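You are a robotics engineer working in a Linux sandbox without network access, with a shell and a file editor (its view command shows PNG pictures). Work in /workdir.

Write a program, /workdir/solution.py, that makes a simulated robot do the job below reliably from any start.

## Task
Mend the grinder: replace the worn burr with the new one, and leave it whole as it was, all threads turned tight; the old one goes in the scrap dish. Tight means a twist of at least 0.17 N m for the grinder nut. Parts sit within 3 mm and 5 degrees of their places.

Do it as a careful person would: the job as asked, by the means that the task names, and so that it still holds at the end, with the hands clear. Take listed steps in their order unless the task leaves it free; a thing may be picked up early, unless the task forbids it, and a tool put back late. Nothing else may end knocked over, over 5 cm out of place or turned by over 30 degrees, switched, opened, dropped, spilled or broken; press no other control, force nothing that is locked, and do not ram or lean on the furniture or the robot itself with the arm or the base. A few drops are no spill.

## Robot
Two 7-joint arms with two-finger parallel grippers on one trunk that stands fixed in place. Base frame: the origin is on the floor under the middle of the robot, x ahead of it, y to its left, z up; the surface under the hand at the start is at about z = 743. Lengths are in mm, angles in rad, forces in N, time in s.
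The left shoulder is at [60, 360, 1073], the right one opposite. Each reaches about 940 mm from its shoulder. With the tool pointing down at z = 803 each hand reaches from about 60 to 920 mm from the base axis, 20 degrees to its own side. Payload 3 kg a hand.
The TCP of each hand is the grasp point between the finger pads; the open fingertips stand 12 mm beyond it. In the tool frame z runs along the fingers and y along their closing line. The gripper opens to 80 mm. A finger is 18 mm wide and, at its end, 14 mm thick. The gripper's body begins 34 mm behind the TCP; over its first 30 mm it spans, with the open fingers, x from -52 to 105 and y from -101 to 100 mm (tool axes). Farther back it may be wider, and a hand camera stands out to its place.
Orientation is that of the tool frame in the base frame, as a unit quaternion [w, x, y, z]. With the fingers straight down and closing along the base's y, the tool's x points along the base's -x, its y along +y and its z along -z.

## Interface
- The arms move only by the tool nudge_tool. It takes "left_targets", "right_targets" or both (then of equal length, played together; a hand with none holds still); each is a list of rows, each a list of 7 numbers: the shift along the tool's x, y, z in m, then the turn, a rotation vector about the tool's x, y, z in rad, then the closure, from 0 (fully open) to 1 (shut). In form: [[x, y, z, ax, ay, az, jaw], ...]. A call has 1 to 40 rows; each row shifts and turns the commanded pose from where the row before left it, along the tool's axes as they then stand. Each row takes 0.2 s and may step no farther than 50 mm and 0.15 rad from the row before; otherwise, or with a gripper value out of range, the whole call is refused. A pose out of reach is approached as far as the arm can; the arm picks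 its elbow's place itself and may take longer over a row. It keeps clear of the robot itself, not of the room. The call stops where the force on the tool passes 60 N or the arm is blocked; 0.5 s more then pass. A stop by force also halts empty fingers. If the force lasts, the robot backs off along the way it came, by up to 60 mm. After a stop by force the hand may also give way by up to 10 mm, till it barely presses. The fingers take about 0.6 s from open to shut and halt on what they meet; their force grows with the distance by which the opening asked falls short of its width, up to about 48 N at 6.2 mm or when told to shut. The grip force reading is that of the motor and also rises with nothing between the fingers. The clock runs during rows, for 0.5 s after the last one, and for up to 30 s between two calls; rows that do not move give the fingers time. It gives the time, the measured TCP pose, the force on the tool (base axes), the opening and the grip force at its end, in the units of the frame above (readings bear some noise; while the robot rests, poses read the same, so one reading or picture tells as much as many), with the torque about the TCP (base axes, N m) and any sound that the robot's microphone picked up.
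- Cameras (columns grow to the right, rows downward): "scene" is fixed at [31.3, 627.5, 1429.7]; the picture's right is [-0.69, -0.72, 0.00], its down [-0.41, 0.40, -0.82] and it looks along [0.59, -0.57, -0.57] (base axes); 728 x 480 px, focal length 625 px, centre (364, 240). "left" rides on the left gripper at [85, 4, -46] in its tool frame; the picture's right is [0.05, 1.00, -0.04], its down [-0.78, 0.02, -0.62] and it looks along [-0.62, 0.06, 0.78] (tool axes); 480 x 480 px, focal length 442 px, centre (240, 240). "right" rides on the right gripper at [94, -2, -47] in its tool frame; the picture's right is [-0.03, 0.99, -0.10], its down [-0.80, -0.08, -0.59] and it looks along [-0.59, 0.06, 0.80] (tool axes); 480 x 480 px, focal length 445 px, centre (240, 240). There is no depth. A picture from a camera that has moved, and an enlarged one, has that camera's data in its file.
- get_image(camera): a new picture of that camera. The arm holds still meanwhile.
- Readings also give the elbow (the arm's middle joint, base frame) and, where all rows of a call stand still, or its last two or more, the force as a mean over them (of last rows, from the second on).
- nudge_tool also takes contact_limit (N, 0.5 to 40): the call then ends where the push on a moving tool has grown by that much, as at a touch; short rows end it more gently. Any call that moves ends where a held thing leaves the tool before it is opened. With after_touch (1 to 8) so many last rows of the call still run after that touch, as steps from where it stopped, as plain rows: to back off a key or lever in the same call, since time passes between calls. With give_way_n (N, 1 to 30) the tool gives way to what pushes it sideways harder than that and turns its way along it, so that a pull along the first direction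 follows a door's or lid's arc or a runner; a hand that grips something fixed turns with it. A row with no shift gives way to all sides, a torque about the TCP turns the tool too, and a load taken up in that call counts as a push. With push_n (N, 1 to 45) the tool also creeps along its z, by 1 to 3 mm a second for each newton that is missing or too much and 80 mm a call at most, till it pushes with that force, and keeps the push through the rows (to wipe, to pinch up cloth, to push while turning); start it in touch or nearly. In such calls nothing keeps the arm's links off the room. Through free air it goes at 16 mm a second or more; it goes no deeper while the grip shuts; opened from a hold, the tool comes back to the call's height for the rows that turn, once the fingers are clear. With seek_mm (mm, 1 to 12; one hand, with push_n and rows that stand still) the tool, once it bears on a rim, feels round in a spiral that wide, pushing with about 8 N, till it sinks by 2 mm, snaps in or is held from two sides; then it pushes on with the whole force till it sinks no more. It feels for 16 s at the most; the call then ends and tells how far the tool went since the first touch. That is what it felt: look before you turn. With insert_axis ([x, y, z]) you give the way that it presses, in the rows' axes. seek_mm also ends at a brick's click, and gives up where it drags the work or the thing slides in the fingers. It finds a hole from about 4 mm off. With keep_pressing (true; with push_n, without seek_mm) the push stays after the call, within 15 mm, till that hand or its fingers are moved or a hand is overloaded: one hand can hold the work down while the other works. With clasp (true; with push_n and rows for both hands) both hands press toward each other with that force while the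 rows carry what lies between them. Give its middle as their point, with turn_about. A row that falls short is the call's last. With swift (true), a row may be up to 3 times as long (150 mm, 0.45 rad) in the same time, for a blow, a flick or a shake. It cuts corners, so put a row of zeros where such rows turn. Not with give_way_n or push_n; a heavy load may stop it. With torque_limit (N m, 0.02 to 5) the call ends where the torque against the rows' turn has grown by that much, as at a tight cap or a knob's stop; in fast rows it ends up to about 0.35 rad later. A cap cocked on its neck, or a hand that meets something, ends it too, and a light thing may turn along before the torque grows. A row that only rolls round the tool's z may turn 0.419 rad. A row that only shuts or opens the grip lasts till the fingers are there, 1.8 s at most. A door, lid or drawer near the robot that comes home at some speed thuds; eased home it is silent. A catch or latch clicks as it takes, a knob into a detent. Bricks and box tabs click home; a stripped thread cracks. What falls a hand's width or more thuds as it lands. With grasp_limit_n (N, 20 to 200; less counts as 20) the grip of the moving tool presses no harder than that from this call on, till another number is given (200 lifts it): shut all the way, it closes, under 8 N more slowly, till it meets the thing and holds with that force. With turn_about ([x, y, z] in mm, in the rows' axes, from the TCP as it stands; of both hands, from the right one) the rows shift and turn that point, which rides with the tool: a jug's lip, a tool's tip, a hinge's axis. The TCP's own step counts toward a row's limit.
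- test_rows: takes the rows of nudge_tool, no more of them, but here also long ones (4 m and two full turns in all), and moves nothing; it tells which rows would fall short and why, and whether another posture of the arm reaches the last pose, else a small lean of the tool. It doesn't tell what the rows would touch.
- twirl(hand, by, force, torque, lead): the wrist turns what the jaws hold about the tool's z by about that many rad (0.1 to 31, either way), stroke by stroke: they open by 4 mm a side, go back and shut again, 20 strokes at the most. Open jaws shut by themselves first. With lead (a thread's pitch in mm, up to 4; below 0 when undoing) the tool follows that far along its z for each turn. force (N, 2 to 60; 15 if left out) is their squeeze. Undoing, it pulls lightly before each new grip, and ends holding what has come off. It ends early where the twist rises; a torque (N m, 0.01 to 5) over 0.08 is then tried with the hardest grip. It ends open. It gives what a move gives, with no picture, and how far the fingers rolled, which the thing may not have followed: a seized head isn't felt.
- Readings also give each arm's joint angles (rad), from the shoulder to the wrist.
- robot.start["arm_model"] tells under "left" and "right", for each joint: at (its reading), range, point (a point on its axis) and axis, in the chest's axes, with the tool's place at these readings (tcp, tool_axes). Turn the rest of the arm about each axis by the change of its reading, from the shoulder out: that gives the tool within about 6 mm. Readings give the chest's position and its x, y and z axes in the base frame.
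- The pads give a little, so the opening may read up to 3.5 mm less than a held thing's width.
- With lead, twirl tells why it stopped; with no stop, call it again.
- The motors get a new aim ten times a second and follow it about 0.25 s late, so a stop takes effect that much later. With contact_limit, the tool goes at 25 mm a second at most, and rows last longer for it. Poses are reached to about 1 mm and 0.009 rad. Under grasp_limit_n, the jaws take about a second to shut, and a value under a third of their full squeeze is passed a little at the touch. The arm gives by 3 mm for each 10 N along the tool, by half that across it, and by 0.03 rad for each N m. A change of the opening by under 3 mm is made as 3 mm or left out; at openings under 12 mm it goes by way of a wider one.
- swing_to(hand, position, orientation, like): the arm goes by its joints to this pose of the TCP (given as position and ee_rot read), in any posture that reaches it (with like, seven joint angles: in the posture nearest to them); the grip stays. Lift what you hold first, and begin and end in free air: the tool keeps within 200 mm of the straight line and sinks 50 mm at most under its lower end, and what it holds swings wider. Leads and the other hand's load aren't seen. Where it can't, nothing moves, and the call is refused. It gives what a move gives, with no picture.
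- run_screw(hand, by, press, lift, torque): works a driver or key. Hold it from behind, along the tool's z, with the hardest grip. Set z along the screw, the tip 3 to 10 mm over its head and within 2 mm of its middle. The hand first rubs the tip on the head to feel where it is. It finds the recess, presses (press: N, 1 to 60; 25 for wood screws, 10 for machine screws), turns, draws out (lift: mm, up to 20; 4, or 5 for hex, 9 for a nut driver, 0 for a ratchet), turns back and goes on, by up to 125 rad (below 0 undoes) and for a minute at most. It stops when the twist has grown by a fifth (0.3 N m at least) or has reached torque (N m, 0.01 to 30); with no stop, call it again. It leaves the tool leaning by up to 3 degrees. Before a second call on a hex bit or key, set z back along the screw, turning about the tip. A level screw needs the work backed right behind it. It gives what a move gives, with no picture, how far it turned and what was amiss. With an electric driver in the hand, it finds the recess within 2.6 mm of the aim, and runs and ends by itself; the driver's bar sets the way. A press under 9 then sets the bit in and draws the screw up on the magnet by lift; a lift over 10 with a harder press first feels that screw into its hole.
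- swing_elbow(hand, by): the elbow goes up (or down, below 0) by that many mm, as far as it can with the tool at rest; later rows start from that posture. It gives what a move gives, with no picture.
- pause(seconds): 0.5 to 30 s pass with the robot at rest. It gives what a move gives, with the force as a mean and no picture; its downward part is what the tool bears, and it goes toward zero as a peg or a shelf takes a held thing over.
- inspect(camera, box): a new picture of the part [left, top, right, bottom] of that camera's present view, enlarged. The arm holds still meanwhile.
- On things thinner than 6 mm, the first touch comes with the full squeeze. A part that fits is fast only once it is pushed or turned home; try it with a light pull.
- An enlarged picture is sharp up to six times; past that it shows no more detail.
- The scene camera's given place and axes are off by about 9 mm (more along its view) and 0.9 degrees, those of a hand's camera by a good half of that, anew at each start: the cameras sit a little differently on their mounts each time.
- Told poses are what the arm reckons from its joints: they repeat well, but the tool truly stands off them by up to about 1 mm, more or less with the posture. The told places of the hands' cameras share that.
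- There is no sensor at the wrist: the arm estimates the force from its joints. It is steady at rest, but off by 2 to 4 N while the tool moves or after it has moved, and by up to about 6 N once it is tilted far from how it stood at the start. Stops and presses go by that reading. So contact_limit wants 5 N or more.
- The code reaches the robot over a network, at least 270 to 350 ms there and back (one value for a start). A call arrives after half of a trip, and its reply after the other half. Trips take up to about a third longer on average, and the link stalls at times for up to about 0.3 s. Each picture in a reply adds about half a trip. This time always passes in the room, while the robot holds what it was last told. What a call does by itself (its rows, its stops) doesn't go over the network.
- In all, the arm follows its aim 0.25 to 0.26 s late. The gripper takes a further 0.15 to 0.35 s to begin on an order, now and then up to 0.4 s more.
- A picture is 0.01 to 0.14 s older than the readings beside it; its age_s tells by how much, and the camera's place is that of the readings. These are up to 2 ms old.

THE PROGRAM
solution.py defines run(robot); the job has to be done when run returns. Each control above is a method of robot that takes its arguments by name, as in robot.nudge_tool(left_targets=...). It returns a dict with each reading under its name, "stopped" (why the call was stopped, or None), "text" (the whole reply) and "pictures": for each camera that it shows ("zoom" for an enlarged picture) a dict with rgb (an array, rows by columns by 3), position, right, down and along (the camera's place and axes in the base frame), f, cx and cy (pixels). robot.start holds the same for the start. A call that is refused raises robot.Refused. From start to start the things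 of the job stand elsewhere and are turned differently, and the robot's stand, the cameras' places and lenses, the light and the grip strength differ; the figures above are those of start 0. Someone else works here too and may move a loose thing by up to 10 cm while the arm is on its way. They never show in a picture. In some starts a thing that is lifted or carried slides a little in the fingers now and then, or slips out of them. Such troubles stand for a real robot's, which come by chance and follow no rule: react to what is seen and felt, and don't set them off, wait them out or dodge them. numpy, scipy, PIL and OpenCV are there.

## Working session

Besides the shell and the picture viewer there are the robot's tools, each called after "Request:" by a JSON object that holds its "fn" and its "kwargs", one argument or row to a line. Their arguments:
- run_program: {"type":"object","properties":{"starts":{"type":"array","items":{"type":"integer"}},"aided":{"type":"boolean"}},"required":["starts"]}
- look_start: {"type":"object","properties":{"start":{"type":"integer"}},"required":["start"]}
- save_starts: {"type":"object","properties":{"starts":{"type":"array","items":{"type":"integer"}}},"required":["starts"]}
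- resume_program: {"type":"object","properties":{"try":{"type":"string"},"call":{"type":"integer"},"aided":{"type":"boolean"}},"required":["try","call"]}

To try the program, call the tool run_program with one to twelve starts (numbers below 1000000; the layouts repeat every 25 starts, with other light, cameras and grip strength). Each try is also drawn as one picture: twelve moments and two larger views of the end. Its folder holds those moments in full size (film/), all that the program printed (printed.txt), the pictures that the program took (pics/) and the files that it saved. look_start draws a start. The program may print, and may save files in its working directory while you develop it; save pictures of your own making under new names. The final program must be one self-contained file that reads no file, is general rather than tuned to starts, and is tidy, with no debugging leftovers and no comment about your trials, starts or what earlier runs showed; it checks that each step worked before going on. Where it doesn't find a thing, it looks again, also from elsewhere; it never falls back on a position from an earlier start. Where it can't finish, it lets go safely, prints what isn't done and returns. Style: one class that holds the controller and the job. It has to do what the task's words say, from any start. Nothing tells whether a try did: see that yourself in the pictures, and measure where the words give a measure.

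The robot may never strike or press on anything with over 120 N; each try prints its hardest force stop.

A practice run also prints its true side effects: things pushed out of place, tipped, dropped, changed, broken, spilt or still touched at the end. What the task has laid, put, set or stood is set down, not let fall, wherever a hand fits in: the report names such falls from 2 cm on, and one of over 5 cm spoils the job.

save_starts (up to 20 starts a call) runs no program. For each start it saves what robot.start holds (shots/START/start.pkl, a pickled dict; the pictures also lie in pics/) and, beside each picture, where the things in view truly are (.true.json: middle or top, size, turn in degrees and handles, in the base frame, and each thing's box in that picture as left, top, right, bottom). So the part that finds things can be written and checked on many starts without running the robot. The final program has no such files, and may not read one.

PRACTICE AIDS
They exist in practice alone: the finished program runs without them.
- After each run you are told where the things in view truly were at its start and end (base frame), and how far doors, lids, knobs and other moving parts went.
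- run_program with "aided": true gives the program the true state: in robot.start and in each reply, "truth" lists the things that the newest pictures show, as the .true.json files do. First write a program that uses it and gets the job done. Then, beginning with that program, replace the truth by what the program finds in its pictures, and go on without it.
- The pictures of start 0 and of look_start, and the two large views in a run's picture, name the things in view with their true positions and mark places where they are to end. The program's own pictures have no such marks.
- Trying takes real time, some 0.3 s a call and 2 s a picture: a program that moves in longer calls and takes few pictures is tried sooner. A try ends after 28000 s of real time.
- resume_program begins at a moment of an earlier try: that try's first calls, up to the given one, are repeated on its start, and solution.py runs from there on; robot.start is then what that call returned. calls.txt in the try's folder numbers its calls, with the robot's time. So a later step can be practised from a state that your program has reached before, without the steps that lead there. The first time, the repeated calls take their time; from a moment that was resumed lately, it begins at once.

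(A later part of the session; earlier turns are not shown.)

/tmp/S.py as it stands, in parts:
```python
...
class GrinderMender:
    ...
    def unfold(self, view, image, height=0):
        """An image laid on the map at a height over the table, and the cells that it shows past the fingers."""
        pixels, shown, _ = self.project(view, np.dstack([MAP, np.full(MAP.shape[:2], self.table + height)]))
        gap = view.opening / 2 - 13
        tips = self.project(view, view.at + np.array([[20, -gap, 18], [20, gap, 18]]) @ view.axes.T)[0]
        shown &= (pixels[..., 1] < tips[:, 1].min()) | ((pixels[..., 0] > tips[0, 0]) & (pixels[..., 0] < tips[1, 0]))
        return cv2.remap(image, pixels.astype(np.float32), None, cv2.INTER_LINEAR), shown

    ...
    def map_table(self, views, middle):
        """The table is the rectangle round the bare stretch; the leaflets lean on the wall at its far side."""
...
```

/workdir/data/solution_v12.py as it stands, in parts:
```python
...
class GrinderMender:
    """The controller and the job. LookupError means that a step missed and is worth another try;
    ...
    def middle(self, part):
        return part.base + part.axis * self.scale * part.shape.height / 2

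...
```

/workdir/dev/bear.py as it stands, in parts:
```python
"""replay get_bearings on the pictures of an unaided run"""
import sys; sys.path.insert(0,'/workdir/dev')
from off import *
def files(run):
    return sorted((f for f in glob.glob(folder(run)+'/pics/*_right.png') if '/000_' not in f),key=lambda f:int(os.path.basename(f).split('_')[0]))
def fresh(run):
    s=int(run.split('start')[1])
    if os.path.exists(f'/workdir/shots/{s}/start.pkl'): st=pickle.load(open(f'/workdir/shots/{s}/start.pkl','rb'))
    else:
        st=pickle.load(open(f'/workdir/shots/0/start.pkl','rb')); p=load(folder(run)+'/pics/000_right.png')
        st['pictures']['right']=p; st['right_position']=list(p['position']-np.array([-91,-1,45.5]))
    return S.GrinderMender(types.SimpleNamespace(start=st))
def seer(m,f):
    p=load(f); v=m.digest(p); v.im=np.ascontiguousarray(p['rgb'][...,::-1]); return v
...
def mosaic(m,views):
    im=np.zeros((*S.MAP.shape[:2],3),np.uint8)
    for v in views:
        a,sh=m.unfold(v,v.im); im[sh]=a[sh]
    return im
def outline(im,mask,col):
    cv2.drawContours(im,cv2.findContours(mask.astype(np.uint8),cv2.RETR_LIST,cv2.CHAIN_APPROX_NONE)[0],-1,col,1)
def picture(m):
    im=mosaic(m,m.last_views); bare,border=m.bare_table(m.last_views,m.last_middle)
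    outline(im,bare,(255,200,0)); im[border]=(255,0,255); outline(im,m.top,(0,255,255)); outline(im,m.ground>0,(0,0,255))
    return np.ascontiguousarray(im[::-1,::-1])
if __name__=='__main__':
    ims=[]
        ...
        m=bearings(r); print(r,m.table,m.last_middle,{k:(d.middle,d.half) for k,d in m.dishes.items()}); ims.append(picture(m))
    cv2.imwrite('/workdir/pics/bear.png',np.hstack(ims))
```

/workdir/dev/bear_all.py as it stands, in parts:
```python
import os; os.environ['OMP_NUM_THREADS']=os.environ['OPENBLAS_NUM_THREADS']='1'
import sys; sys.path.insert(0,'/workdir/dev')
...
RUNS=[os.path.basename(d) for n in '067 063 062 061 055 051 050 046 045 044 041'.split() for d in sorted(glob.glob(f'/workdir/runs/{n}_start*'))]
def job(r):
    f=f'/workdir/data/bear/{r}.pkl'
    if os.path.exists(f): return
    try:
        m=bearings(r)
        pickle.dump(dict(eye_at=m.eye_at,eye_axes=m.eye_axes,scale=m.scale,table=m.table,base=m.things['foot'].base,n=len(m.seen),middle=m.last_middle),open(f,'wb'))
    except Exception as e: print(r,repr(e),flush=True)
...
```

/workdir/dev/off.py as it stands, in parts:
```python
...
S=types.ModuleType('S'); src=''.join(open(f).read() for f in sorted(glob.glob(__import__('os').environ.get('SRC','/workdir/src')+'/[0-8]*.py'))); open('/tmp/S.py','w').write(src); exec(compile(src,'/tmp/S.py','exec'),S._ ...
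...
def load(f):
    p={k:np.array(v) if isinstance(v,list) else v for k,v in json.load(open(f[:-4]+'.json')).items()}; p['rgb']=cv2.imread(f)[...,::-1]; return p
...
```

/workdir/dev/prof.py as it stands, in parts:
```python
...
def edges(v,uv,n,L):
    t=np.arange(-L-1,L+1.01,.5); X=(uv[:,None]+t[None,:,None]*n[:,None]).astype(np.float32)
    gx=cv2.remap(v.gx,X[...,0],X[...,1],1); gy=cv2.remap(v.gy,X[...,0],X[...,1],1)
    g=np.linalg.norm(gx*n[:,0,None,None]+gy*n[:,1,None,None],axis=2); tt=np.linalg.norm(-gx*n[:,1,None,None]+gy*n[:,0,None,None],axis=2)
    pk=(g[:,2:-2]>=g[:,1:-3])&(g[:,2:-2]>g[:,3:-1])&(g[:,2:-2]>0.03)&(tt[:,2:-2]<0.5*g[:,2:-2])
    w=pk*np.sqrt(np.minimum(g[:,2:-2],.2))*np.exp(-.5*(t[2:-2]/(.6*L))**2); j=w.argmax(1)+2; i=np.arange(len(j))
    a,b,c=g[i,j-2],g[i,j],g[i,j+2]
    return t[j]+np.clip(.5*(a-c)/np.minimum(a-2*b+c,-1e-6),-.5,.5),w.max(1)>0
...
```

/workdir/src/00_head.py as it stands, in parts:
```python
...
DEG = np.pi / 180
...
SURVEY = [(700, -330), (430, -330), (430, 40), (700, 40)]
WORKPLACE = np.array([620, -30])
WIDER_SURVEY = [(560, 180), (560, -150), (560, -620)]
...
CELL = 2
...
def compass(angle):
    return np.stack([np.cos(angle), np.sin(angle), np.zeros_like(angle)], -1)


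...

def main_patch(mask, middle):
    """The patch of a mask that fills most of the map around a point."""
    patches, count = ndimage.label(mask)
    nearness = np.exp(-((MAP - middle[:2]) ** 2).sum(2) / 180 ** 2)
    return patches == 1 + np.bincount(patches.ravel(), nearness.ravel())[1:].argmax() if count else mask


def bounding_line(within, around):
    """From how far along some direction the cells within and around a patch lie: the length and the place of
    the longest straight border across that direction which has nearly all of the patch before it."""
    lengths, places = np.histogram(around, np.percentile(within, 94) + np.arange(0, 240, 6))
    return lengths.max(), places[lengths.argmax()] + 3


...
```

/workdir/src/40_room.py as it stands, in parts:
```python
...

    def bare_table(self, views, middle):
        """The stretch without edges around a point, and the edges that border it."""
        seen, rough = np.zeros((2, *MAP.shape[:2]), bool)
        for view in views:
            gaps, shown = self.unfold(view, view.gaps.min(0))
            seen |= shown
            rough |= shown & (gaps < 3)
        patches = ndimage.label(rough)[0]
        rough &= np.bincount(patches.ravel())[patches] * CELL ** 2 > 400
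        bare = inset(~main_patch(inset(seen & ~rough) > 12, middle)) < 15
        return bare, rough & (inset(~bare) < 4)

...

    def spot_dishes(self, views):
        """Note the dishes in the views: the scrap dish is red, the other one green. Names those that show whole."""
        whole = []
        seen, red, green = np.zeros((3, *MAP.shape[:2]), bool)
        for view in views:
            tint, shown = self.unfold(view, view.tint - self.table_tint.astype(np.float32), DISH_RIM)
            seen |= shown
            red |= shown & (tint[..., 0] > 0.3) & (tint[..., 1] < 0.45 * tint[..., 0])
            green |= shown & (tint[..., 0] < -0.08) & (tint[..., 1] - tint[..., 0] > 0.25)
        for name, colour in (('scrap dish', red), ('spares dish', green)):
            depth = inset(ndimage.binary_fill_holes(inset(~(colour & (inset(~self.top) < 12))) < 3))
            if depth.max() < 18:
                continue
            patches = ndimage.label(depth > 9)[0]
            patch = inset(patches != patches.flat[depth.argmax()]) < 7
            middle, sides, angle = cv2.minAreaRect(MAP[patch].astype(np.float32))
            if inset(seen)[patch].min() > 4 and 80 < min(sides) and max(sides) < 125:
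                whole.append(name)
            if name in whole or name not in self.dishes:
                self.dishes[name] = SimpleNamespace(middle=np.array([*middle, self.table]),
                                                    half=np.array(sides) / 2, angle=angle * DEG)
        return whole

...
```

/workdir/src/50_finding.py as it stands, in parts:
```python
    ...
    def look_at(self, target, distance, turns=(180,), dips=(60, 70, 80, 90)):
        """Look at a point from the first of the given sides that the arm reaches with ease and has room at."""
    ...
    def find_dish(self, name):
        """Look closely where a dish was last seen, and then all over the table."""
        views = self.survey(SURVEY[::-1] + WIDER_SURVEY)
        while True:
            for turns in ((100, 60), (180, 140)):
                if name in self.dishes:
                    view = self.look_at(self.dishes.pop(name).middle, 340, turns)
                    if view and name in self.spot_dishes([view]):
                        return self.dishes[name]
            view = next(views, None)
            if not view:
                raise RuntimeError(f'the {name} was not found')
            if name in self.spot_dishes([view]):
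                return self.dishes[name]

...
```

```bash
cd /workdir && kill -- -$(cat /tmp/bash_jobs.1000/58a297bba19a/pid) 2>/dev/null; sleep 100; ls data/bear | wc -l; cat /tmp/bear_all.log; cat > dev/patches.py <<'EOF'
import os; os.environ['OMP_NUM_THREADS']=os.environ['OPENBLAS_NUM_THREADS']='1'
import sys; sys.path.insert(0,'/workdir/dev')
from bear import *
from bear_all import RUNS
from multiprocessing import Pool
from scipy import ndimage
inset,MAP=S.inset,S.MAP
def restored(r):
    m=fresh(r); d=pickle.load(open(f'/workdir/data/bear/{r}.pkl','rb')); vars(m).update({k:d[k] for k in ('eye_at','eye_axes','scale','table')}); return m,d
def job(r):
    m,d=restored(r); views=[seer(m,f) for f in files(r)[:4]]
    m.last_views,m.last_middle=views,S.WORKPLACE; m.map_table(views,S.WORKPLACE)
    c,sides,a=cv2.minAreaRect(MAP[m.top].astype(np.float32))
    im=cv2.resize(picture(m)[100:500,130:700],None,fx=.3,fy=.3,interpolation=cv2.INTER_AREA)
    t=np.ascontiguousarray(m.top[::-1,::-1][100:500,130:700]).astype(np.uint8); outline(im,cv2.resize(t,im.shape[1::-1]),(0,255,255))
    cv2.putText(im,r[-3:],(2,12),0,.4,(255,255,255),1)
    return r,sorted(np.round(sides)),d['n'],d['middle'],im
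if __name__=='__main__':
    R=[r for r in RUNS if os.path.exists(f'/workdir/data/bear/{r}.pkl')]; R.sort(key=lambda r:(int(r[-3:])%25,r))
    with Pool(2) as p: out=p.map(job,R,4)
    print(' '.join(f'{r[-3:]}:{int(s[0])}x{int(s[1])}' for r,s,*_ in out)); print([(r,n,mid) for r,s,n,mid,_ in out if n!=9 or mid[0]!=620])
    ims=[o[-1] for o in out]
    while len(ims)%11: ims.append(ims[0]*0)
    cv2.imwrite('/workdir/pics/bear.png',np.vstack([np.hstack(ims[i:i+11]) for i in range(0,len(ims),11)]))
EOF
time python3 dev/patches.py
```

```text
128
125:499x1074 150:497x1085 175:495x1081 200:497x1085 225:497x1092 126:457x877 151:450x935 176:455x905 201:506x924 226:451x923 102:506x862 127:506x844 152:504x839 177:504x852 202:502x809 227:489x860 103:495x839 128:496x818 153:498x805 178:496x805 203:500x808 228:344x378 104:478x889 129:429x920 154:482x907 179:481x854 204:485x886 229:482x914 130:500x1005 155:493x1021 180:494x1070 205:496x1035 230:495x1050 106:497x878 131:495x885 156:498x905 181:498x851 231:497x863 107:500x1021 132:502x1003 157:503x974 182:471x1019 207:505x1012 232:503x992 108:470x896 133:467x951 158:467x1004 183:496x919 208:471x932 233:496x921 109:497x877 134:496x920 159:485x923 184:494x936 209:494x933 110:496x1138 135:496x1154 160:497x1151 185:494x1025 210:498x1133 111:505x889 136:501x858 161:500x901 186:503x859 211:505x890 112:496x986 137:499x999 162:499x1024 187:496x1029 212:495x1042 113:494x780 138:495x784 163:490x811 188:493x759 213:492x810 114:490x876 139:477x843 189:489x847 214:491x870 115:496x980 140:498x1009 165:490x1020 190:495x980 215:491x992 116:498x939 141:492x948 166:498x933 191:497x950 216:500x916 117:494x811 142:494x831 167:499x812 192:496x833 217:498x845 118:495x916 143:496x895 168:490x964 193:494x948 218:491x938 119:494x932 144:493x966 169:494x925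 194:499x899 219:493x969 120:487x964 145:501x921 170:492x990 195:497x900 220:497x934 121:466x953 171:485x977 196:465x951 221:473x927 122:507x989 147:508x986 172:506x1012 197:507x990 222:508x1024 123:488x968 148:490x990 173:473x973 198:486x1000 223:472x927 124:500x898 149:500x942 174:496x935 199:493x926 224:496x929
[]
real	0m49.640s
user	1m24.235s
sys	0m8.205s
```

View /workdir/pics/bear.png

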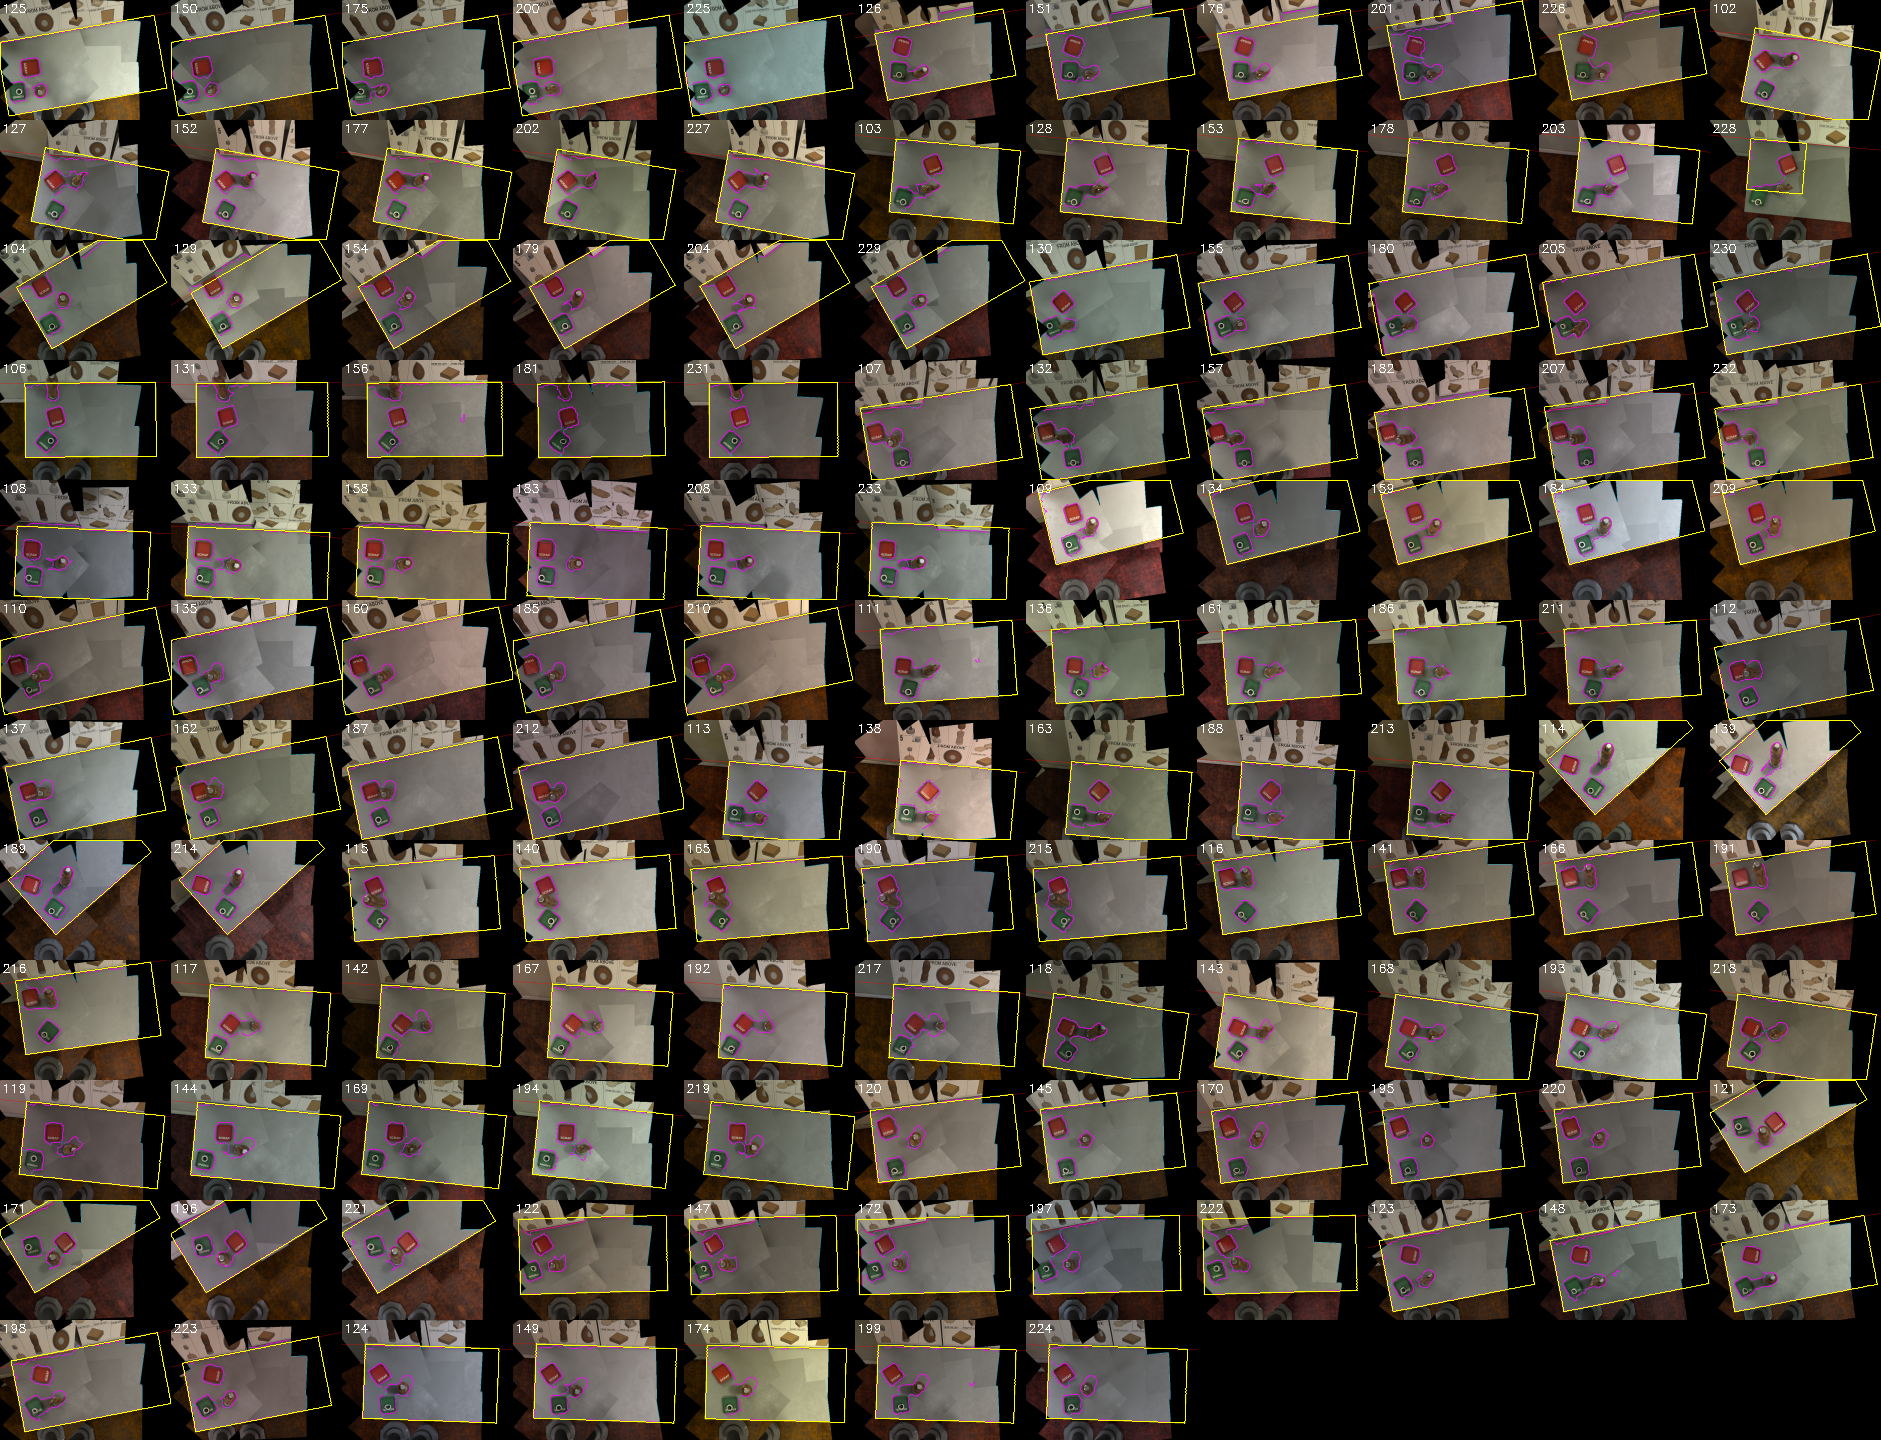

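```bash
cd /workdir && cat > dev/patches2.py <<'EOF'
from patches import *
def job(r):
    out=[]
    for cal in (1,0):
        m,d=restored(r)
        if not cal: m=fresh(r)
        views=[seer(m,f) for f in files(r)[:4]]
        m.map_table(views,np.array([600,-400]) if r[-3:]=='228' else S.WORKPLACE)
        seen,rough=np.zeros((2,*MAP.shape[:2]),bool); tint=np.zeros((*MAP.shape[:2],2)); lum=np.zeros(MAP.shape[:2])
        for v in views:
            gaps,shown=m.unfold(v,v.gaps.min(0)); seen|=shown; rough|=shown&(gaps<3); tint[shown]=m.unfold(v,v.tint)[0][shown]; lum[shown]=m.unfold(v,v.im)[0][shown].mean(-1)
        p=ndimage.label(rough)[0]; rough&=np.bincount(p.ravel())[p]*4>400
        p,n=ndimage.label(inset(seen&~rough)>12)
        W=[]
        for mid,s in (((620,-30),180),((620,-150),180),((620,-150),250),((620,-200),250)):
            w=np.bincount(p.ravel(),np.exp(-((MAP-mid)**2).sum(2)/s**2).ravel())[1:]; W.append(w/w.max())
        for i in range(n):
            k=p==i+1
            if k.sum()>50: out.append((int(r[-3:]),cal,m.top[k].mean(),k.sum()*4/100,*(np.median(tint[k],0)-m.table_tint),*MAP[k].mean(0),*[w[i] for w in W]))
    return out
if __name__=='__main__':
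    R=[r for r in RUNS if os.path.exists(f'/workdir/data/bear/{r}.pkl')]
    with Pool(2) as p: A=np.array(sum(p.map(job,R,4),[]))
    np.save('/tmp/patches.npy',A); print(len(R))
    print('start cal ontop area_cm2 tint2 xy weights')
    B=A[A[:,2]<0.5]; print('off table, by weight'); print(B[np.argsort(-B[:,8])[:10]]); print('max weights',B[:,8:].max(0)); print('by area'); print(B[np.argsort(-B[:,3])[:6]])
    C=B[np.abs(B[:,4:6]).max(1)<0.15]; print('table-like off table'); print(C[np.argsort(-C[:,8])[:8]]); print(C[:,8:].max(0), C[:,3].max())
    B=A[(A[:,2]>0.5)&(A[:,8]<1)]; print('on table, not main'); print(B[np.argsort(-B[:,8])[:16]])
    B=A[A[:,8]==1]; print('main area',np.sort(B[:,3])[:8])
EOF
cd dev && time python3 patches2.py
```

```text
128
start cal ontop area_cm2 tint2 xy weights
off table, by weight
[[ 131.      0.      0.02  423.48    0.     -0.01  612.47   99.2     0.58    0.08    0.13    0.08]
 [ 163.      0.      0.    524.84    0.52    0.27  473.98  183.5     0.24    0.04    0.1     0.05]
 [ 213.      0.      0.    399.12    0.86    0.17  458.07  148.61    0.23    0.04    0.09    0.05]
 [ 163.      1.      0.    487.32    0.52    0.27  469.91  184.23    0.21    0.03    0.09    0.05]
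 [ 213.      1.      0.    347.92    0.85    0.17  434.07  149.75    0.16    0.03    0.07    0.04]
 [ 163.      0.      0.   1050.08    0.06    0.05  914.43  215.97    0.15    0.03    0.08    0.05]
 [ 163.      1.      0.   1009.2     0.06    0.05  908.6   216.25    0.15    0.02    0.08    0.04]
 [ 127.      0.      0.    611.84    0.09    0.19  891.29  168.75    0.15    0.02    0.07    0.04]
 [ 213.      1.      0.    735.96    0.12    0.34  863.2   198.56    0.14    0.02    0.07    0.04]
 [ 138.      0.      0.    200.6     0.48    1.13  464.99  135.43    0.14    0.02    0.05    0.03]]
max weights [0.58 0.08 0.13 0.08]
by area
[[ 163.      0.      0.   1050.08    0.06    0.05  914.43  215.97    0.15    0.03    0.08    0.05]
 [ 163.      1.      0.   1009.2     0.06    0.05  908.6   216.25    0.15    0.02    0.08    0.04]
 [ 227.      1.      0.    923.84    0.05    0.09  942.57  210.16    0.09    0.01    0.05    0.03]
 [ 227.      0.      0.    876.36    0.05    0.09  930.48  195.56    0.11    0.02    0.06    0.03]
 [ 142.      0.      0.    863.68    0.15    0.1   915.55  236.9     0.06    0.01    0.04    0.02]
 [ 142.      1.      0.    852.4     0.15    0.1   915.07  239.01    0.06    0.01    0.03    0.02]]
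table-like off table
[[ 131.      0.      0.02  423.48    0.     -0.01  612.47   99.2     0.58    0.08    0.13    0.08]
 [ 163.      0.      0.   1050.08    0.06    0.05  914.43  215.97    0.15    0.03    0.08    0.05]
 [ 163.      1.      0.   1009.2     0.06    0.05  908.6   216.25    0.15    0.02    0.08    0.04]
 [ 177.      0.      0.    759.76    0.07    0.01  914.77  179.31    0.12    0.02    0.06    0.04]
 [ 202.      0.      0.    655.84    0.1    -0.02  892.45  176.06    0.11    0.02    0.06    0.03]
 [ 227.      0.      0.    876.36    0.05    0.09  930.48  195.56    0.11    0.02    0.06    0.03]
 [ 202.      1.      0.    644.64    0.1    -0.02  901.91  167.03    0.1     0.01    0.06    0.03]
 [ 177.      1.      0.    797.52    0.07    0.01  927.59  186.1     0.1     0.01    0.06    0.03]]
[0.58 0.08 0.13 0.08] 1050.08
on table, not main
[[ 228.      1.      1.   1803.2     0.      0.    558.12 -371.81    0.32    1.      1.      1.  ]
 [ 127.      0.      1.    129.32   -0.01   -0.03  436.74   52.87    0.19    0.04    0.06    0.03]
 [ 127.      1.      1.    132.88   -0.01   -0.03  439.8    57.54    0.19    0.04    0.06    0.03]
 [ 226.      1.      1.    130.84   -0.02   -0.04  654.65  130.65    0.14    0.02    0.03    0.02]
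 [ 226.      0.      1.    130.4    -0.02   -0.04  658.47  135.35    0.13    0.01    0.03    0.02]
 [ 174.      1.      1.    192.72   -0.02   -0.03  473.63  139.98    0.09    0.01    0.03    0.02]
 [ 174.      0.      1.    183.44   -0.02   -0.03  477.35  140.2     0.09    0.01    0.03    0.02]
 [ 199.      0.      1.    192.28    0.     -0.02  466.27  134.84    0.09    0.01    0.03    0.02]
 [ 177.      1.      1.     18.12    1.17    0.57  598.93  -30.05    0.06    0.03    0.02    0.01]
 [ 177.      0.      1.     17.44    1.17    0.57  592.97  -32.55    0.06    0.03    0.02    0.01]
 [ 227.      1.      1.     16.96    1.03    0.24  601.49  -27.65    0.06    0.02    0.02    0.01]
 [ 227.      0.      1.     15.2     1.03    0.24  593.32  -32.39    0.05    0.02    0.02    0.01]
 [ 152.      1.      1.     15.24    1.07    0.02  600.99  -27.49    0.05    0.02    0.01    0.01]
 [ 169.      1.      1.     24.08    1.14    0.15  657.82  -16.44    0.05    0.02    0.02    0.01]
 [ 169.      0.      1.     20.08    1.14    0.15  647.69  -11.16    0.04    0.02    0.01    0.01]
 [ 194.      1.      1.     21.04    0.93    0.04  655.08  -15.97    0.04    0.02    0.01    0.01]]
main area [ 515.48 1649.36 1650.64 1782.44 1805.84 1904.04 1923.12 1971.4 ]
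real	1m54.389s
user	3m35.496s
sys	0m2.664s
```

```bash
cd /workdir && grep -n "main_patch\|WORKPLACE\|bare_table" src/*.py && python3 - <<'EOF'
import re
p='src/40_room.py'; s=open(p).read()
a=s.index("    def bare_table"); b=s.index("    def spot_dishes")
s=s[:a]+'''    def bare_patches(self, views):
        """The stretches of the map without edges, numbered; the edges; and the tints."""
        seen, rough = np.zeros((2, *MAP.shape[:2]), bool)
        tints = np.zeros(MAP.shape)
        for view in views:
            gaps, shown = self.unfold(view, view.gaps.min(0))
            seen |= shown
            rough |= shown & (gaps < 3)
            tints[shown] = self.unfold(view, view.tint)[0][shown]
        lines = ndimage.label(rough)[0]
        rough &= np.bincount(lines.ravel())[lines] * CELL ** 2 > 400
        return ndimage.label(inset(seen & ~rough) > 12)[0], rough, tints

    def frame_table(self, patches, rough):
        """The table is the rectangle round its bare patches; the leaflets lean on the wall at its far side.
        Gives the strip of the map between the lines of its near and far edges."""
        bare = inset(~patches) < 15
        ahead, leftward = (compass((np.arange(-55, 55.1, 0.5) + turn) * DEG)[:, :2] for turn in (0, 90))
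        within, around = MAP[bare][::20], MAP[rough & (inset(~bare) < 4)]
        far, near, left = (np.array([bounding_line(within @ way, around @ way) for way in ways]).T
                           for ways in (ahead, -ahead, leftward))
        best = np.argmax(far[0] + 2 * near[0] + left[0])
        beyond, past_leaflet = (MAP @ ahead[way] - far[1, way] for way in (best, far[0].argmax()))
        sideways = MAP @ leftward[best]
        strip = (beyond < 5) & (beyond > np.percentile(beyond[bare], 0.5) - 6)
        self.top = strip & (sideways < sideways[bare].max() + 4) & (sideways > sideways[bare].min() - 100)
        self.ground = np.clip(1.5 * np.maximum(beyond, past_leaflet * ~bare), 0, 290).astype(np.float32)
        return strip

    def map_table(self, views, middle):
        """Map the table from the bare patch round a point. The things and their shadows can cut the bare stretch
        in pieces, so patches of the same colour that lie in line with it belong to the table too."""
        patches, rough, tints = self.bare_patches(views)
        table = main_patch(patches, middle)
        self.table_tint = np.median(tints[table], 0)
        alike = self.frame_table(table, rough) & (np.abs(tints - self.table_tint).max(2) < 0.15)
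        for number in np.unique(patches[alike & (patches > 0)]):
            patch = patches == number
            if patch.sum() * CELL ** 2 > 2000 and alike[patch].mean() > 0.9:
                table |= patch
        self.frame_table(table, rough)

'''+s[b:]
open(p,'w').write(s)
p='src/00_head.py'; s=open(p).read()
a=s.index("def main_patch"); b=s.index("def bounding_line")
s=s[:a]+'''def main_patch(patches, middle):
    """The one of the numbered patches that fills most of the map around a point."""
    nearness = np.exp(-((MAP - middle[:2]) ** 2).sum(2) / 180 ** 2) * (patches > 0)
    return patches == np.bincount(patches.ravel(), nearness.ravel()).argmax()


'''+s[b:]
s=s.replace("WORKPLACE = np.array([620, -30])","WORKPLACE = np.array([620, -150])")
open(p,'w').write(s)
p='dev/bear.py'; s=open(p).read()
s=s.replace("""bare,border=m.bare_table(m.last_views,m.last_middle)
    outline(im,bare,(255,200,0)); im[border]=(255,0,255); ""","""bare=m.bare_patches(m.last_views)[0]>0
    outline(im,bare,(255,200,0)); """)
open(p,'w').write(s)
EOF
cat > dev/patches3.py <<'EOF'
"""new table map against the old one, as seen and with the table cut in two on purpose"""
from patches import *
O=types.ModuleType('O'); exec(open('/workdir/data/solution_v12.py').read(),O.__dict__)
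def job(r):
    out=[]; rng=np.random.default_rng(int(r[-3:]))
    for cal in (1,0):
        m,d=restored(r)
        if not cal: m=fresh(r)
        o=O.GrinderMender(m.robot); vars(o).update(vars(m))
        views=[seer(m,f) for f in files(r)[:4]]
        o.map_table(views,O.WORKPLACE); m.map_table(views,S.WORKPLACE); ref=m.top.copy(); refg=m.ground.copy()
        diff=lambda a,b:(inset(~b)[a].max(),inset(~a)[b].max())
        row=[int(r[-3:]),cal,*diff(m.top,o.top),np.abs(m.table_tint-o.table_tint).max()]
        P,rough,tints=m.bare_patches(views)
        alike=m.frame_table(S.main_patch(P,S.WORKPLACE),rough)&(np.abs(tints-m.table_tint).max(2)<0.15)
        row.append(max([0]+[(P==k).sum()*4 for k in range(1,P.max()+1) if alike[P==k].mean()>0.9 and o.top[P==k].mean()<0.5]))
        worst=np.zeros(2)
        for _ in range(3):
            c=d['base'][:2]+rng.uniform(-60,60,2); n=S.compass(np.pi/2+rng.uniform(-.6,.6))[:2]; cut=np.abs((MAP-c)@n)<30
            Q=ndimage.label((P>0)&~cut)[0]; m.bare_patches=lambda v:(Q,rough,tints); m.map_table(views,S.WORKPLACE); worst=np.maximum(worst,diff(m.top,ref))
        out.append(row+list(worst))
    return out
if __name__=='__main__':
    R=[r for r in RUNS if os.path.exists(f'/workdir/data/bear/{r}.pkl')]
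    with Pool(2) as p: A=np.array(sum(p.map(job,R,4),[]))
    print(len(R),'start cal grown shrunk dtint biggest_joined_outside | cut: grown shrunk')
    for c,t in ((2,6),(3,6),(4,.03),(5,0),(6,15),(7,30)): print('column',c); print(A[A[:,c]>t][:14], (A[:,c]>t).sum())
EOF
cd dev && time python3 patches3.py
```

```text
src/00_head.py:71:WORKPLACE = np.array([620, -30])
src/00_head.py:154:def main_patch(mask, middle):
src/40_room.py:11:    def bare_table(self, views, middle):
src/40_room.py:20:        bare = inset(~main_patch(inset(seen & ~rough) > 12, middle)) < 15
src/40_room.py:25:        bare, border = self.bare_table(views, middle)
src/50_finding.py:113:            for middle in [WORKPLACE, *np.array(SURVEY)]:
src/80_job.py:130:        work = self.things['foot'].base if 'foot' in self.things else np.r_[WORKPLACE, self.table]
128 start cal grown shrunk dtint biggest_joined_outside | cut: grown shrunk
column 2
[[   228.        1.      458.99      4.        0.02 180320.        2.        6.  ]
 [   221.        0.       77.49      2.        0.01   2120.       10.79    334.73]
 [   198.        1.      122.63      2.        0.     2440.        2.        2.  ]
 [   199.        0.        8.        6.        0.        0.       10.        4.  ]
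 [   189.        1.       88.35      2.        0.     5880.        4.39    319.91]
 [   196.        1.       98.69      2.        0.     3628.        9.99    352.76]
 [   196.        0.      103.9       9.99      0.     4824.       11.59    404.08]
 [   197.        0.       84.        8.        0.     2164.        2.        2.  ]
 [   174.        1.        8.        4.        0.        0.        2.        2.  ]
 [   179.        1.       79.52      2.        0.     3352.        2.       88.36]
 [   179.        0.       82.71      2.        0.     3796.        5.6     145.03]
 [   185.        1.       26.39      2.        0.        0.        0.        2.  ]
 [   172.        1.       68.39      2.        0.     2520.        2.        2.  ]
 [   138.        1.        8.        8.        0.        8.        2.      328.55]] 17
column 3
[[ 196.      0.    103.9     9.99    0.   4824.     11.59  404.08]
 [ 197.      0.     84.      8.      0.   2164.      2.      2.  ]
 [ 138.      1.      8.      8.      0.      8.      2.    328.55]] 3
column 4
[] 0
column 5
[[   228.        1.      458.99      4.        0.02 180320.        2.        6.  ]
 [   229.        1.        0.        0.        0.        4.        5.6      38.77]
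 [   229.        0.        0.        0.        0.       16.        4.      115.49]
 [   230.        0.        0.        0.        0.       32.        0.        2.  ]
 [   233.        0.        0.        0.        0.        4.        4.       35.97]
 [   214.        1.        0.        0.        0.        4.        4.39    284.6 ]
 [   214.        0.        0.        0.        0.        4.        2.      212.57]
 [   215.        1.        0.        0.        0.       20.        2.        2.  ]
 [   220.        1.        0.        0.        0.        8.        2.        2.  ]
 [   221.        1.        0.        0.        0.01    712.        2.      267.42]
 [   221.        0.       77.49      2.        0.01   2120.       10.79    334.73]
 [   198.        1.      122.63      2.        0.     2440.        2.        2.  ]
 [   198.        0.        0.        0.        0.      116.        2.        2.  ]
 [   204.        0.        0.        0.        0.        8.        2.        4.39]] 47
column 6
[[ 223.      1.      0.      0.      0.      0.     18.39    2.  ]
 [ 223.      0.      0.      0.      0.      0.     18.      2.  ]
 [ 226.      1.      4.      5.6     0.      0.     43.15    4.  ]
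 [ 226.      0.      0.      4.      0.      0.     41.54   12.  ]
 [ 176.      1.      0.      0.      0.      0.     55.94    6.39]
 [ 176.      0.      0.      0.      0.      0.     64.36    4.  ]
 [ 182.      1.      0.      0.      0.      0.     30.      2.  ]
 [ 172.      0.      0.      0.      0.      0.     72.39    2.  ]
 [ 173.      0.      0.      0.      0.      0.     18.      2.  ]
 [ 151.      1.      0.      0.      0.      4.     56.33    2.  ]
 [ 151.      0.      0.      0.      0.      0.     58.76    2.  ]
 [ 126.      1.      0.      0.      0.      0.     58.33    7.19]
 [ 129.      1.      0.      0.      0.      8.     55.53    5.6 ]
 [ 120.      1.      0.      0.      0.   1168.     16.     10.  ]] 16
column 7
[[ 228.      0.      0.      0.      0.      0.      4.    377.95]
 [ 229.      1.      0.      0.      0.      4.      5.6    38.77]
 [ 229.      0.      0.      0.      0.     16.      4.    115.49]
 [ 233.      0.      0.      0.      0.      4.      4.     35.97]
 [ 213.      1.      0.      0.      0.      0.      2.    421.03]
 [ 213.      0.      0.      0.      0.      0.      4.    472.56]
 [ 214.      1.      0.      0.      0.      4.      4.39  284.6 ]
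 [ 214.      0.      0.      0.      0.      4.      2.    212.57]
 [ 217.      0.      0.      0.      0.      0.      6.    388.65]
 [ 221.      1.      0.      0.      0.01  712.      2.    267.42]
 [ 221.      0.     77.49    2.      0.01 2120.     10.79  334.73]
 [ 209.      1.      0.      0.      0.      4.      2.    145.88]
 [ 209.      0.      0.      0.      0.      0.      9.99  151.06]
 [ 188.      0.      0.      0.      0.      0.      4.    373.22]] 49
real	3m41.277s
user	6m48.112s
sys	0m12.064s
```

```bash
cd /workdir && python3 - <<'EOF'
p='src/40_room.py'; s=open(p).read()
s=s.replace("""in pieces, so patches of the same colour that lie in line with it belong to the table too.""","""in pieces, so large patches of the same colour that lie in line with it belong to the table too.""")
s=s.replace("""        for number in np.unique(patches[alike & (patches > 0)]):
            patch = patches == number
            if patch.sum() * CELL ** 2 > 2000 and alike[patch].mean() > 0.9:
                table |= patch
""","""        for number in np.flatnonzero(np.bincount(patches[patches > 0]) * CELL ** 2 > 12000):
            if alike[patches == number].mean() > 0.8:
                table |= patches == number
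""")
s=s.replace("""            if inset(seen)[patch].min() > 4 and 80 < min(sides) and max(sides) < 125:
""","""            hidden_rim = inset(seen)[patch & (inset(patch) < 3)] <= 4
            if hidden_rim.mean() < 0.12 and 80 < min(sides) and max(sides) < 125:
""")
open(p,'w').write(s)
p='src/00_head.py'; s=open(p).read()
s=s.replace("WORKPLACE = np.array([620, -150])","WORKPLACE = np.array([620, -200])").replace("sum(2) / 180 ** 2)","sum(2) / 250 ** 2)")
open(p,'w').write(s)
p='src/50_finding.py'; s=open(p).read()
s=s.replace("""            for turns in ((100, 60), (180, 140)):
                if name in self.dishes:
                    view = self.look_at(self.dishes.pop(name).middle, 340, turns)
                    if view and name in self.spot_dishes([view]):
""","""            close_views = []
            for turns in ((100, 60), (180, 140)):
                if name in self.dishes:
                    close_views += filter(None, [self.look_at(self.dishes.pop(name).middle, 340, turns)])
                    if name in self.spot_dishes(close_views):
""")
open(p,'w').write(s)
EOF
cat > dev/patches4.py <<'EOF'
"""table map with the things' shadows grown on purpose: are both dishes still found whole and right?"""
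from patches import *
O=types.ModuleType('O'); exec(open('/workdir/data/solution_v12.py').read(),O.__dict__)
def job(r):
    out=[]; off=[]
    m,d=restored(r); o=O.GrinderMender(m.robot); vars(o).update(vars(m)); F=files(r)
    views=[seer(m,f) for f in F[:4]]; close=[seer(m,f) for f in F[9:13]]
    o.map_table(views,np.array([600,-400]) if r[-3:]=='228' else O.WORKPLACE); m.map_table(views,S.WORKPLACE); ref=m.top.copy()
    diff=lambda a,b:(inset(~b)[a].max(),inset(~a)[b].max())
    def dishes():
        m.dishes={}; got={}
        for v in close:
            for n in m.spot_dishes([v]): got.setdefault(n,m.dishes[n])
            if len(got)==2: break
        return got
    D=dishes(); row=[int(r[-3:]),len(D),*diff(m.top,o.top)]
    P,rough,tints=m.bare_patches(views)
    alike=m.frame_table(S.main_patch(P,S.WORKPLACE),rough)&(np.abs(tints-m.table_tint).max(2)<0.15)
    off=[(int(r[-3:]),(P==k).sum()*4,alike[P==k].mean()) for k in np.flatnonzero(np.bincount(P[P>0])>750) if o.top[P==k].mean()<0.5]
    things=inset(~(rough&(inset(ref)>25)))
    for g in (25,45):
        Q=ndimage.label((P>0)&(things>g))[0]; m.bare_patches=lambda v:(Q,rough|(things<g-12),tints); m.map_table(views,S.WORKPLACE); E=dishes()
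        row+=[*diff(m.top,ref),max(np.abs(E[n].middle-D[n].middle).max() if n in E else 99 for n in D)]
    return row,off
if __name__=='__main__':
    R=[r for r in RUNS if os.path.exists(f'/workdir/data/bear/{r}.pkl')]
    with Pool(2) as p: res=p.map(job,R,4)
    A=np.array([r[0] for r in res]); B=np.array(sum((r[1] for r in res),[])); np.save('/tmp/p4.npy',A)
    print(len(R),'start dishes grown shrunk | 25: grown shrunk dish | 45: grown shrunk dish')
    for name,k in (('as seen',(A[:,1]<2)|(A[:,2]>10)|(A[:,3]>10)),('25',(A[:,4]>20)|(A[:,6]>4)),('45',(A[:,7]>20)|(A[:,9]>4))): print(name,k.sum()); print(A[k][:14].round())
    for f in (.3,.5,.6,.8): print(f,B[B[:,2]>f][np.argsort(-B[B[:,2]>f][:,1])[:2]].ravel())
EOF
cd dev && time python3 patches4.py
```

```text
128 start dishes grown shrunk | 25: grown shrunk dish | 45: grown shrunk dish
as seen 0
[]
25 6
[[227.   2.   0.   0.   0. 128.  99.   0. 162.  99.]
 [151.   2.   0.   0.  56.   6.   0.  59.   6.   0.]
 [158.   2.   0.   0.  26.   2.   0.   2.   2.   0.]
 [139.   2.   0.   0.   4. 167.  99.   3. 194.  99.]
 [129.   2.   0.   0.  50.   0.   1.  57.   6.   1.]
 [109.   2.   0.   0.   2. 176.  99.   2. 212.  99.]]
45 22
[[226.   2.   4.   6.   6.   4.   0.  42.   4.   0.]
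 [227.   2.   0.   0.   0. 128.  99.   0. 162.  99.]
 [220.   2.   0.   0.   6.   4.   0.   0. 143.  99.]
 [198.   2.   0.   0.   6.   4.   0.   6. 130.  99.]
 [202.   2.   0.   0.   6.   6.   0.   8. 128.  99.]
 [189.   2.   0.   0.   2.   4.   0.   4. 213.  99.]
 [195.   2.   0.   0.   6.   4.   0.   4. 152.  99.]
 [176.   2.   0.   0.   2.   2.   0.  56.   2.   0.]
 [177.   2.   0.   0.   4.   6.   0.   4. 165.  99.]
 [165.   2.   0.   0.   2.   6.   0.   6. 198.  99.]
 [170.   2.   0.   0.   2.   2.   0.   2. 156.  99.]
 [151.   2.   0.   0.  56.   6.   0.  59.   6.   0.]
 [152.   2.   0.   0.   4.   6.   0.   3. 160.  99.]
 [139.   2.   0.   0.   4. 167.  99.   3. 194.  99.]]
0.3 [  153.   57164.       0.54   103.   57024.       0.32]
0.5 [  153.   57164.       0.54   203.   35636.       0.59]
0.6 [  159.   10716.       0.7    109.   10316.       0.76]
0.8 [ 189.  5880.     0.9  196.  3628.     1. ]
real	2m26.939s
user	4m19.892s
sys	0m17.129s
```

```bash
cd /workdir && python3 - <<'EOF'
p='src/40_room.py'; s=open(p).read()
a=s.index("    def bare_patches"); b=s.index("    def spot_dishes")
s=s[:a]+'''    def surface(self, views):
        """For each cell of the map: how far it is from edges and unseen places, whether it is an edge, and its tint."""
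        seen, rough = np.zeros((2, *MAP.shape[:2]), bool)
        tints = np.zeros(MAP.shape)
        for view in views:
            gaps, shown = self.unfold(view, view.gaps.min(0))
            seen |= shown
            rough |= shown & (gaps < 3)
            tints[shown] = self.unfold(view, view.tint)[0][shown]
        lines = ndimage.label(rough)[0]
        rough &= np.bincount(lines.ravel())[lines] * CELL ** 2 > 400
        return inset(seen & ~rough), rough, tints

    def frame_table(self, patches, smooth, rough):
        """The table is the rectangle round its bare patches, and goes on leftward, behind the things, till an edge
        crosses it. The leaflets lean on the wall at its far side. Gives the strip of the map that it lies in."""
        bare = inset(~patches) < 15
        ahead, leftward = (compass((np.arange(-55, 55.1, 0.5) + turn) * DEG)[:, :2] for turn in (0, 90))
        within, around = MAP[bare][::20], MAP[rough & (inset(~bare) < 4)]
        far, near, left = (np.array([bounding_line(within @ way, around @ way) for way in ways]).T
                           for ways in (ahead, -ahead, leftward))
        best = np.argmax(far[0] + 2 * near[0] + left[0])
        beyond, past_leaflet = (MAP @ ahead[way] - far[1, way] for way in (best, far[0].argmax()))
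        strip = (beyond < 5) & (beyond > np.percentile(beyond[bare], 0.5) - 6)
        sideways = MAP @ leftward[best]
        end = sideways[bare].max() - 12
        while (strip & (smooth > 6) & (np.abs(sideways - end) < CELL / 2)).sum() * CELL > 100:
            end += CELL
        self.top = strip & (sideways < max(end, sideways[bare].max()) + 4) & (sideways > sideways[bare].min() - 100)
        self.ground = np.clip(1.5 * np.maximum(beyond, past_leaflet * ~bare), 0, 290).astype(np.float32)
        return strip

    def map_table(self, views, middle):
        """Map the table from the bare patch round a point. The things and their shadows can cut the bare stretch
        in pieces, so large patches of the same colour that lie in line with it belong to the table too."""
        smooth, rough, tints = self.surface(views)
        patches = ndimage.label(smooth > 12)[0]
        table = main_patch(patches, middle)
        self.table_tint = np.median(tints[table], 0)
        alike = self.frame_table(table, smooth, rough) & (np.abs(tints - self.table_tint).max(2) < 0.15)
        for number in np.flatnonzero(np.bincount(patches[patches > 0]) * CELL ** 2 > 16000):
            if alike[patches == number].mean() > 0.85:
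                table |= patches == number
        self.frame_table(table, smooth, rough)

'''+s[b:]
open(p,'w').write(s)
p='dev/bear.py'; s=open(p).read()
s=s.replace("m.bare_patches(m.last_views)[0]>0","m.surface(m.last_views)[0]>12"); open(p,'w').write(s)
p='dev/patches4.py'; s=open(p).read()
a=s.index("    P,rough,tints=m.bare"); b=s.index("        row+=")
s=s[:a]+'''    smooth,rough,tints=m.surface(views)
    u=fresh(r); vars(o).update(vars(u)); u.map_table(views,S.WORKPLACE); o.map_table(views,np.array([600,-400]) if r[-3:]=='228' else O.WORKPLACE); off=[(int(r[-3:]),*diff(u.top,o.top))]
    things=inset(~(rough&(inset(ref)>25)))
    for g in (25,45):
        m.surface=lambda v:(np.minimum(smooth,np.maximum(0,things-g+12)),rough|(things<g-12),tints); m.map_table(views,S.WORKPLACE); E=dishes()
'''+s[b:]
s=s[:s.index("    for f in (.3")]+"    print('uncalibrated',B[B[:,1:].max(1)>10].round())\n"
open(p,'w').write(s)
EOF
cd dev && time python3 patches4.py
```

```text
128 start dishes grown shrunk | 25: grown shrunk dish | 45: grown shrunk dish
as seen 0
[]
25 7
[[226.   2.   0.   0.  38.   0.   0.  38.   0.   0.]
 [227.   2.   0.   0.   0. 128.  99.   0. 162.  99.]
 [151.   2.   0.   0.  56.   6.   0.  59.   6.   0.]
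 [158.   2.   0.   0.  26.   2.   0.   2.   2.   0.]
 [139.   2.   0.   0.   4. 167.  99.   3. 194.  99.]
 [129.   2.   0.   0.  57.   6.   1.  57.   6.   1.]
 [109.   2.   0.   0.   2. 176.  99.   2. 212.  99.]]
45 32
[[226.   2.   0.   0.  38.   0.   0.  38.   0.   0.]
 [227.   2.   0.   0.   0. 128.  99.   0. 162.  99.]
 [232.   2.   0.   0.   6.   4.   0.   2. 141.  99.]
 [216.   2.   0.   0.   2.   2.   0.   2. 186.  99.]
 [220.   2.   0.   0.   6.   4.   0.   0. 143.  99.]
 [198.   2.   0.   0.   6.   4.   0.   6. 130.  99.]
 [202.   2.   0.   0.   6.   6.   0.   8. 128.  99.]
 [189.   2.   0.   0.   2.   4.   0.   4. 213.  99.]
 [191.   2.   0.   0.   6.   4.   0.   2. 192.  99.]
 [195.   2.   0.   0.   6.   4.   0.   4. 152.  99.]
 [176.   2.   0.   0.   2.   2.   0.  56.   2.   0.]
 [177.   2.   0.   0.   4.   6.   0.   4. 165.  99.]
 [182.   2.   0.   0.   2.   2.   0.   8. 119.  99.]
 [165.   2.   0.   0.   2.   6.   0.   6. 198.  99.]]
uncalibrated [[131. 160.   4.]]
real	3m22.853s
user	5m57.738s
sys	0m26.293s
```

```bash
cd /workdir/dev && cat > /tmp/sm.py <<'EOF'
import sys; sys.path.insert(0,'/workdir/dev')
from patches import *
ims=[]
for r in RUNS:
    if r[-3:] in '227 139 109 220 228 131'.split():
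        m,d=restored(r); views=[seer(m,f) for f in files(r)[:4]]; m.map_table(views,S.WORKPLACE)
        im=mosaic(m,views); smooth,rough,_=m.surface(views); im[rough]=im[rough]//2+np.array([110,0,110],np.uint8); outline(im,smooth>12,(255,200,0)); outline(im,m.top,(0,255,255))
        ims.append(im[::-1,::-1][50:450,100:550])
cv2.imwrite('/workdir/pics/bear.png',np.vstack([np.hstack(ims[:3]),np.hstack(ims[3:])]))
EOF
python3 /tmp/sm.py
```

```text
(no output)
```

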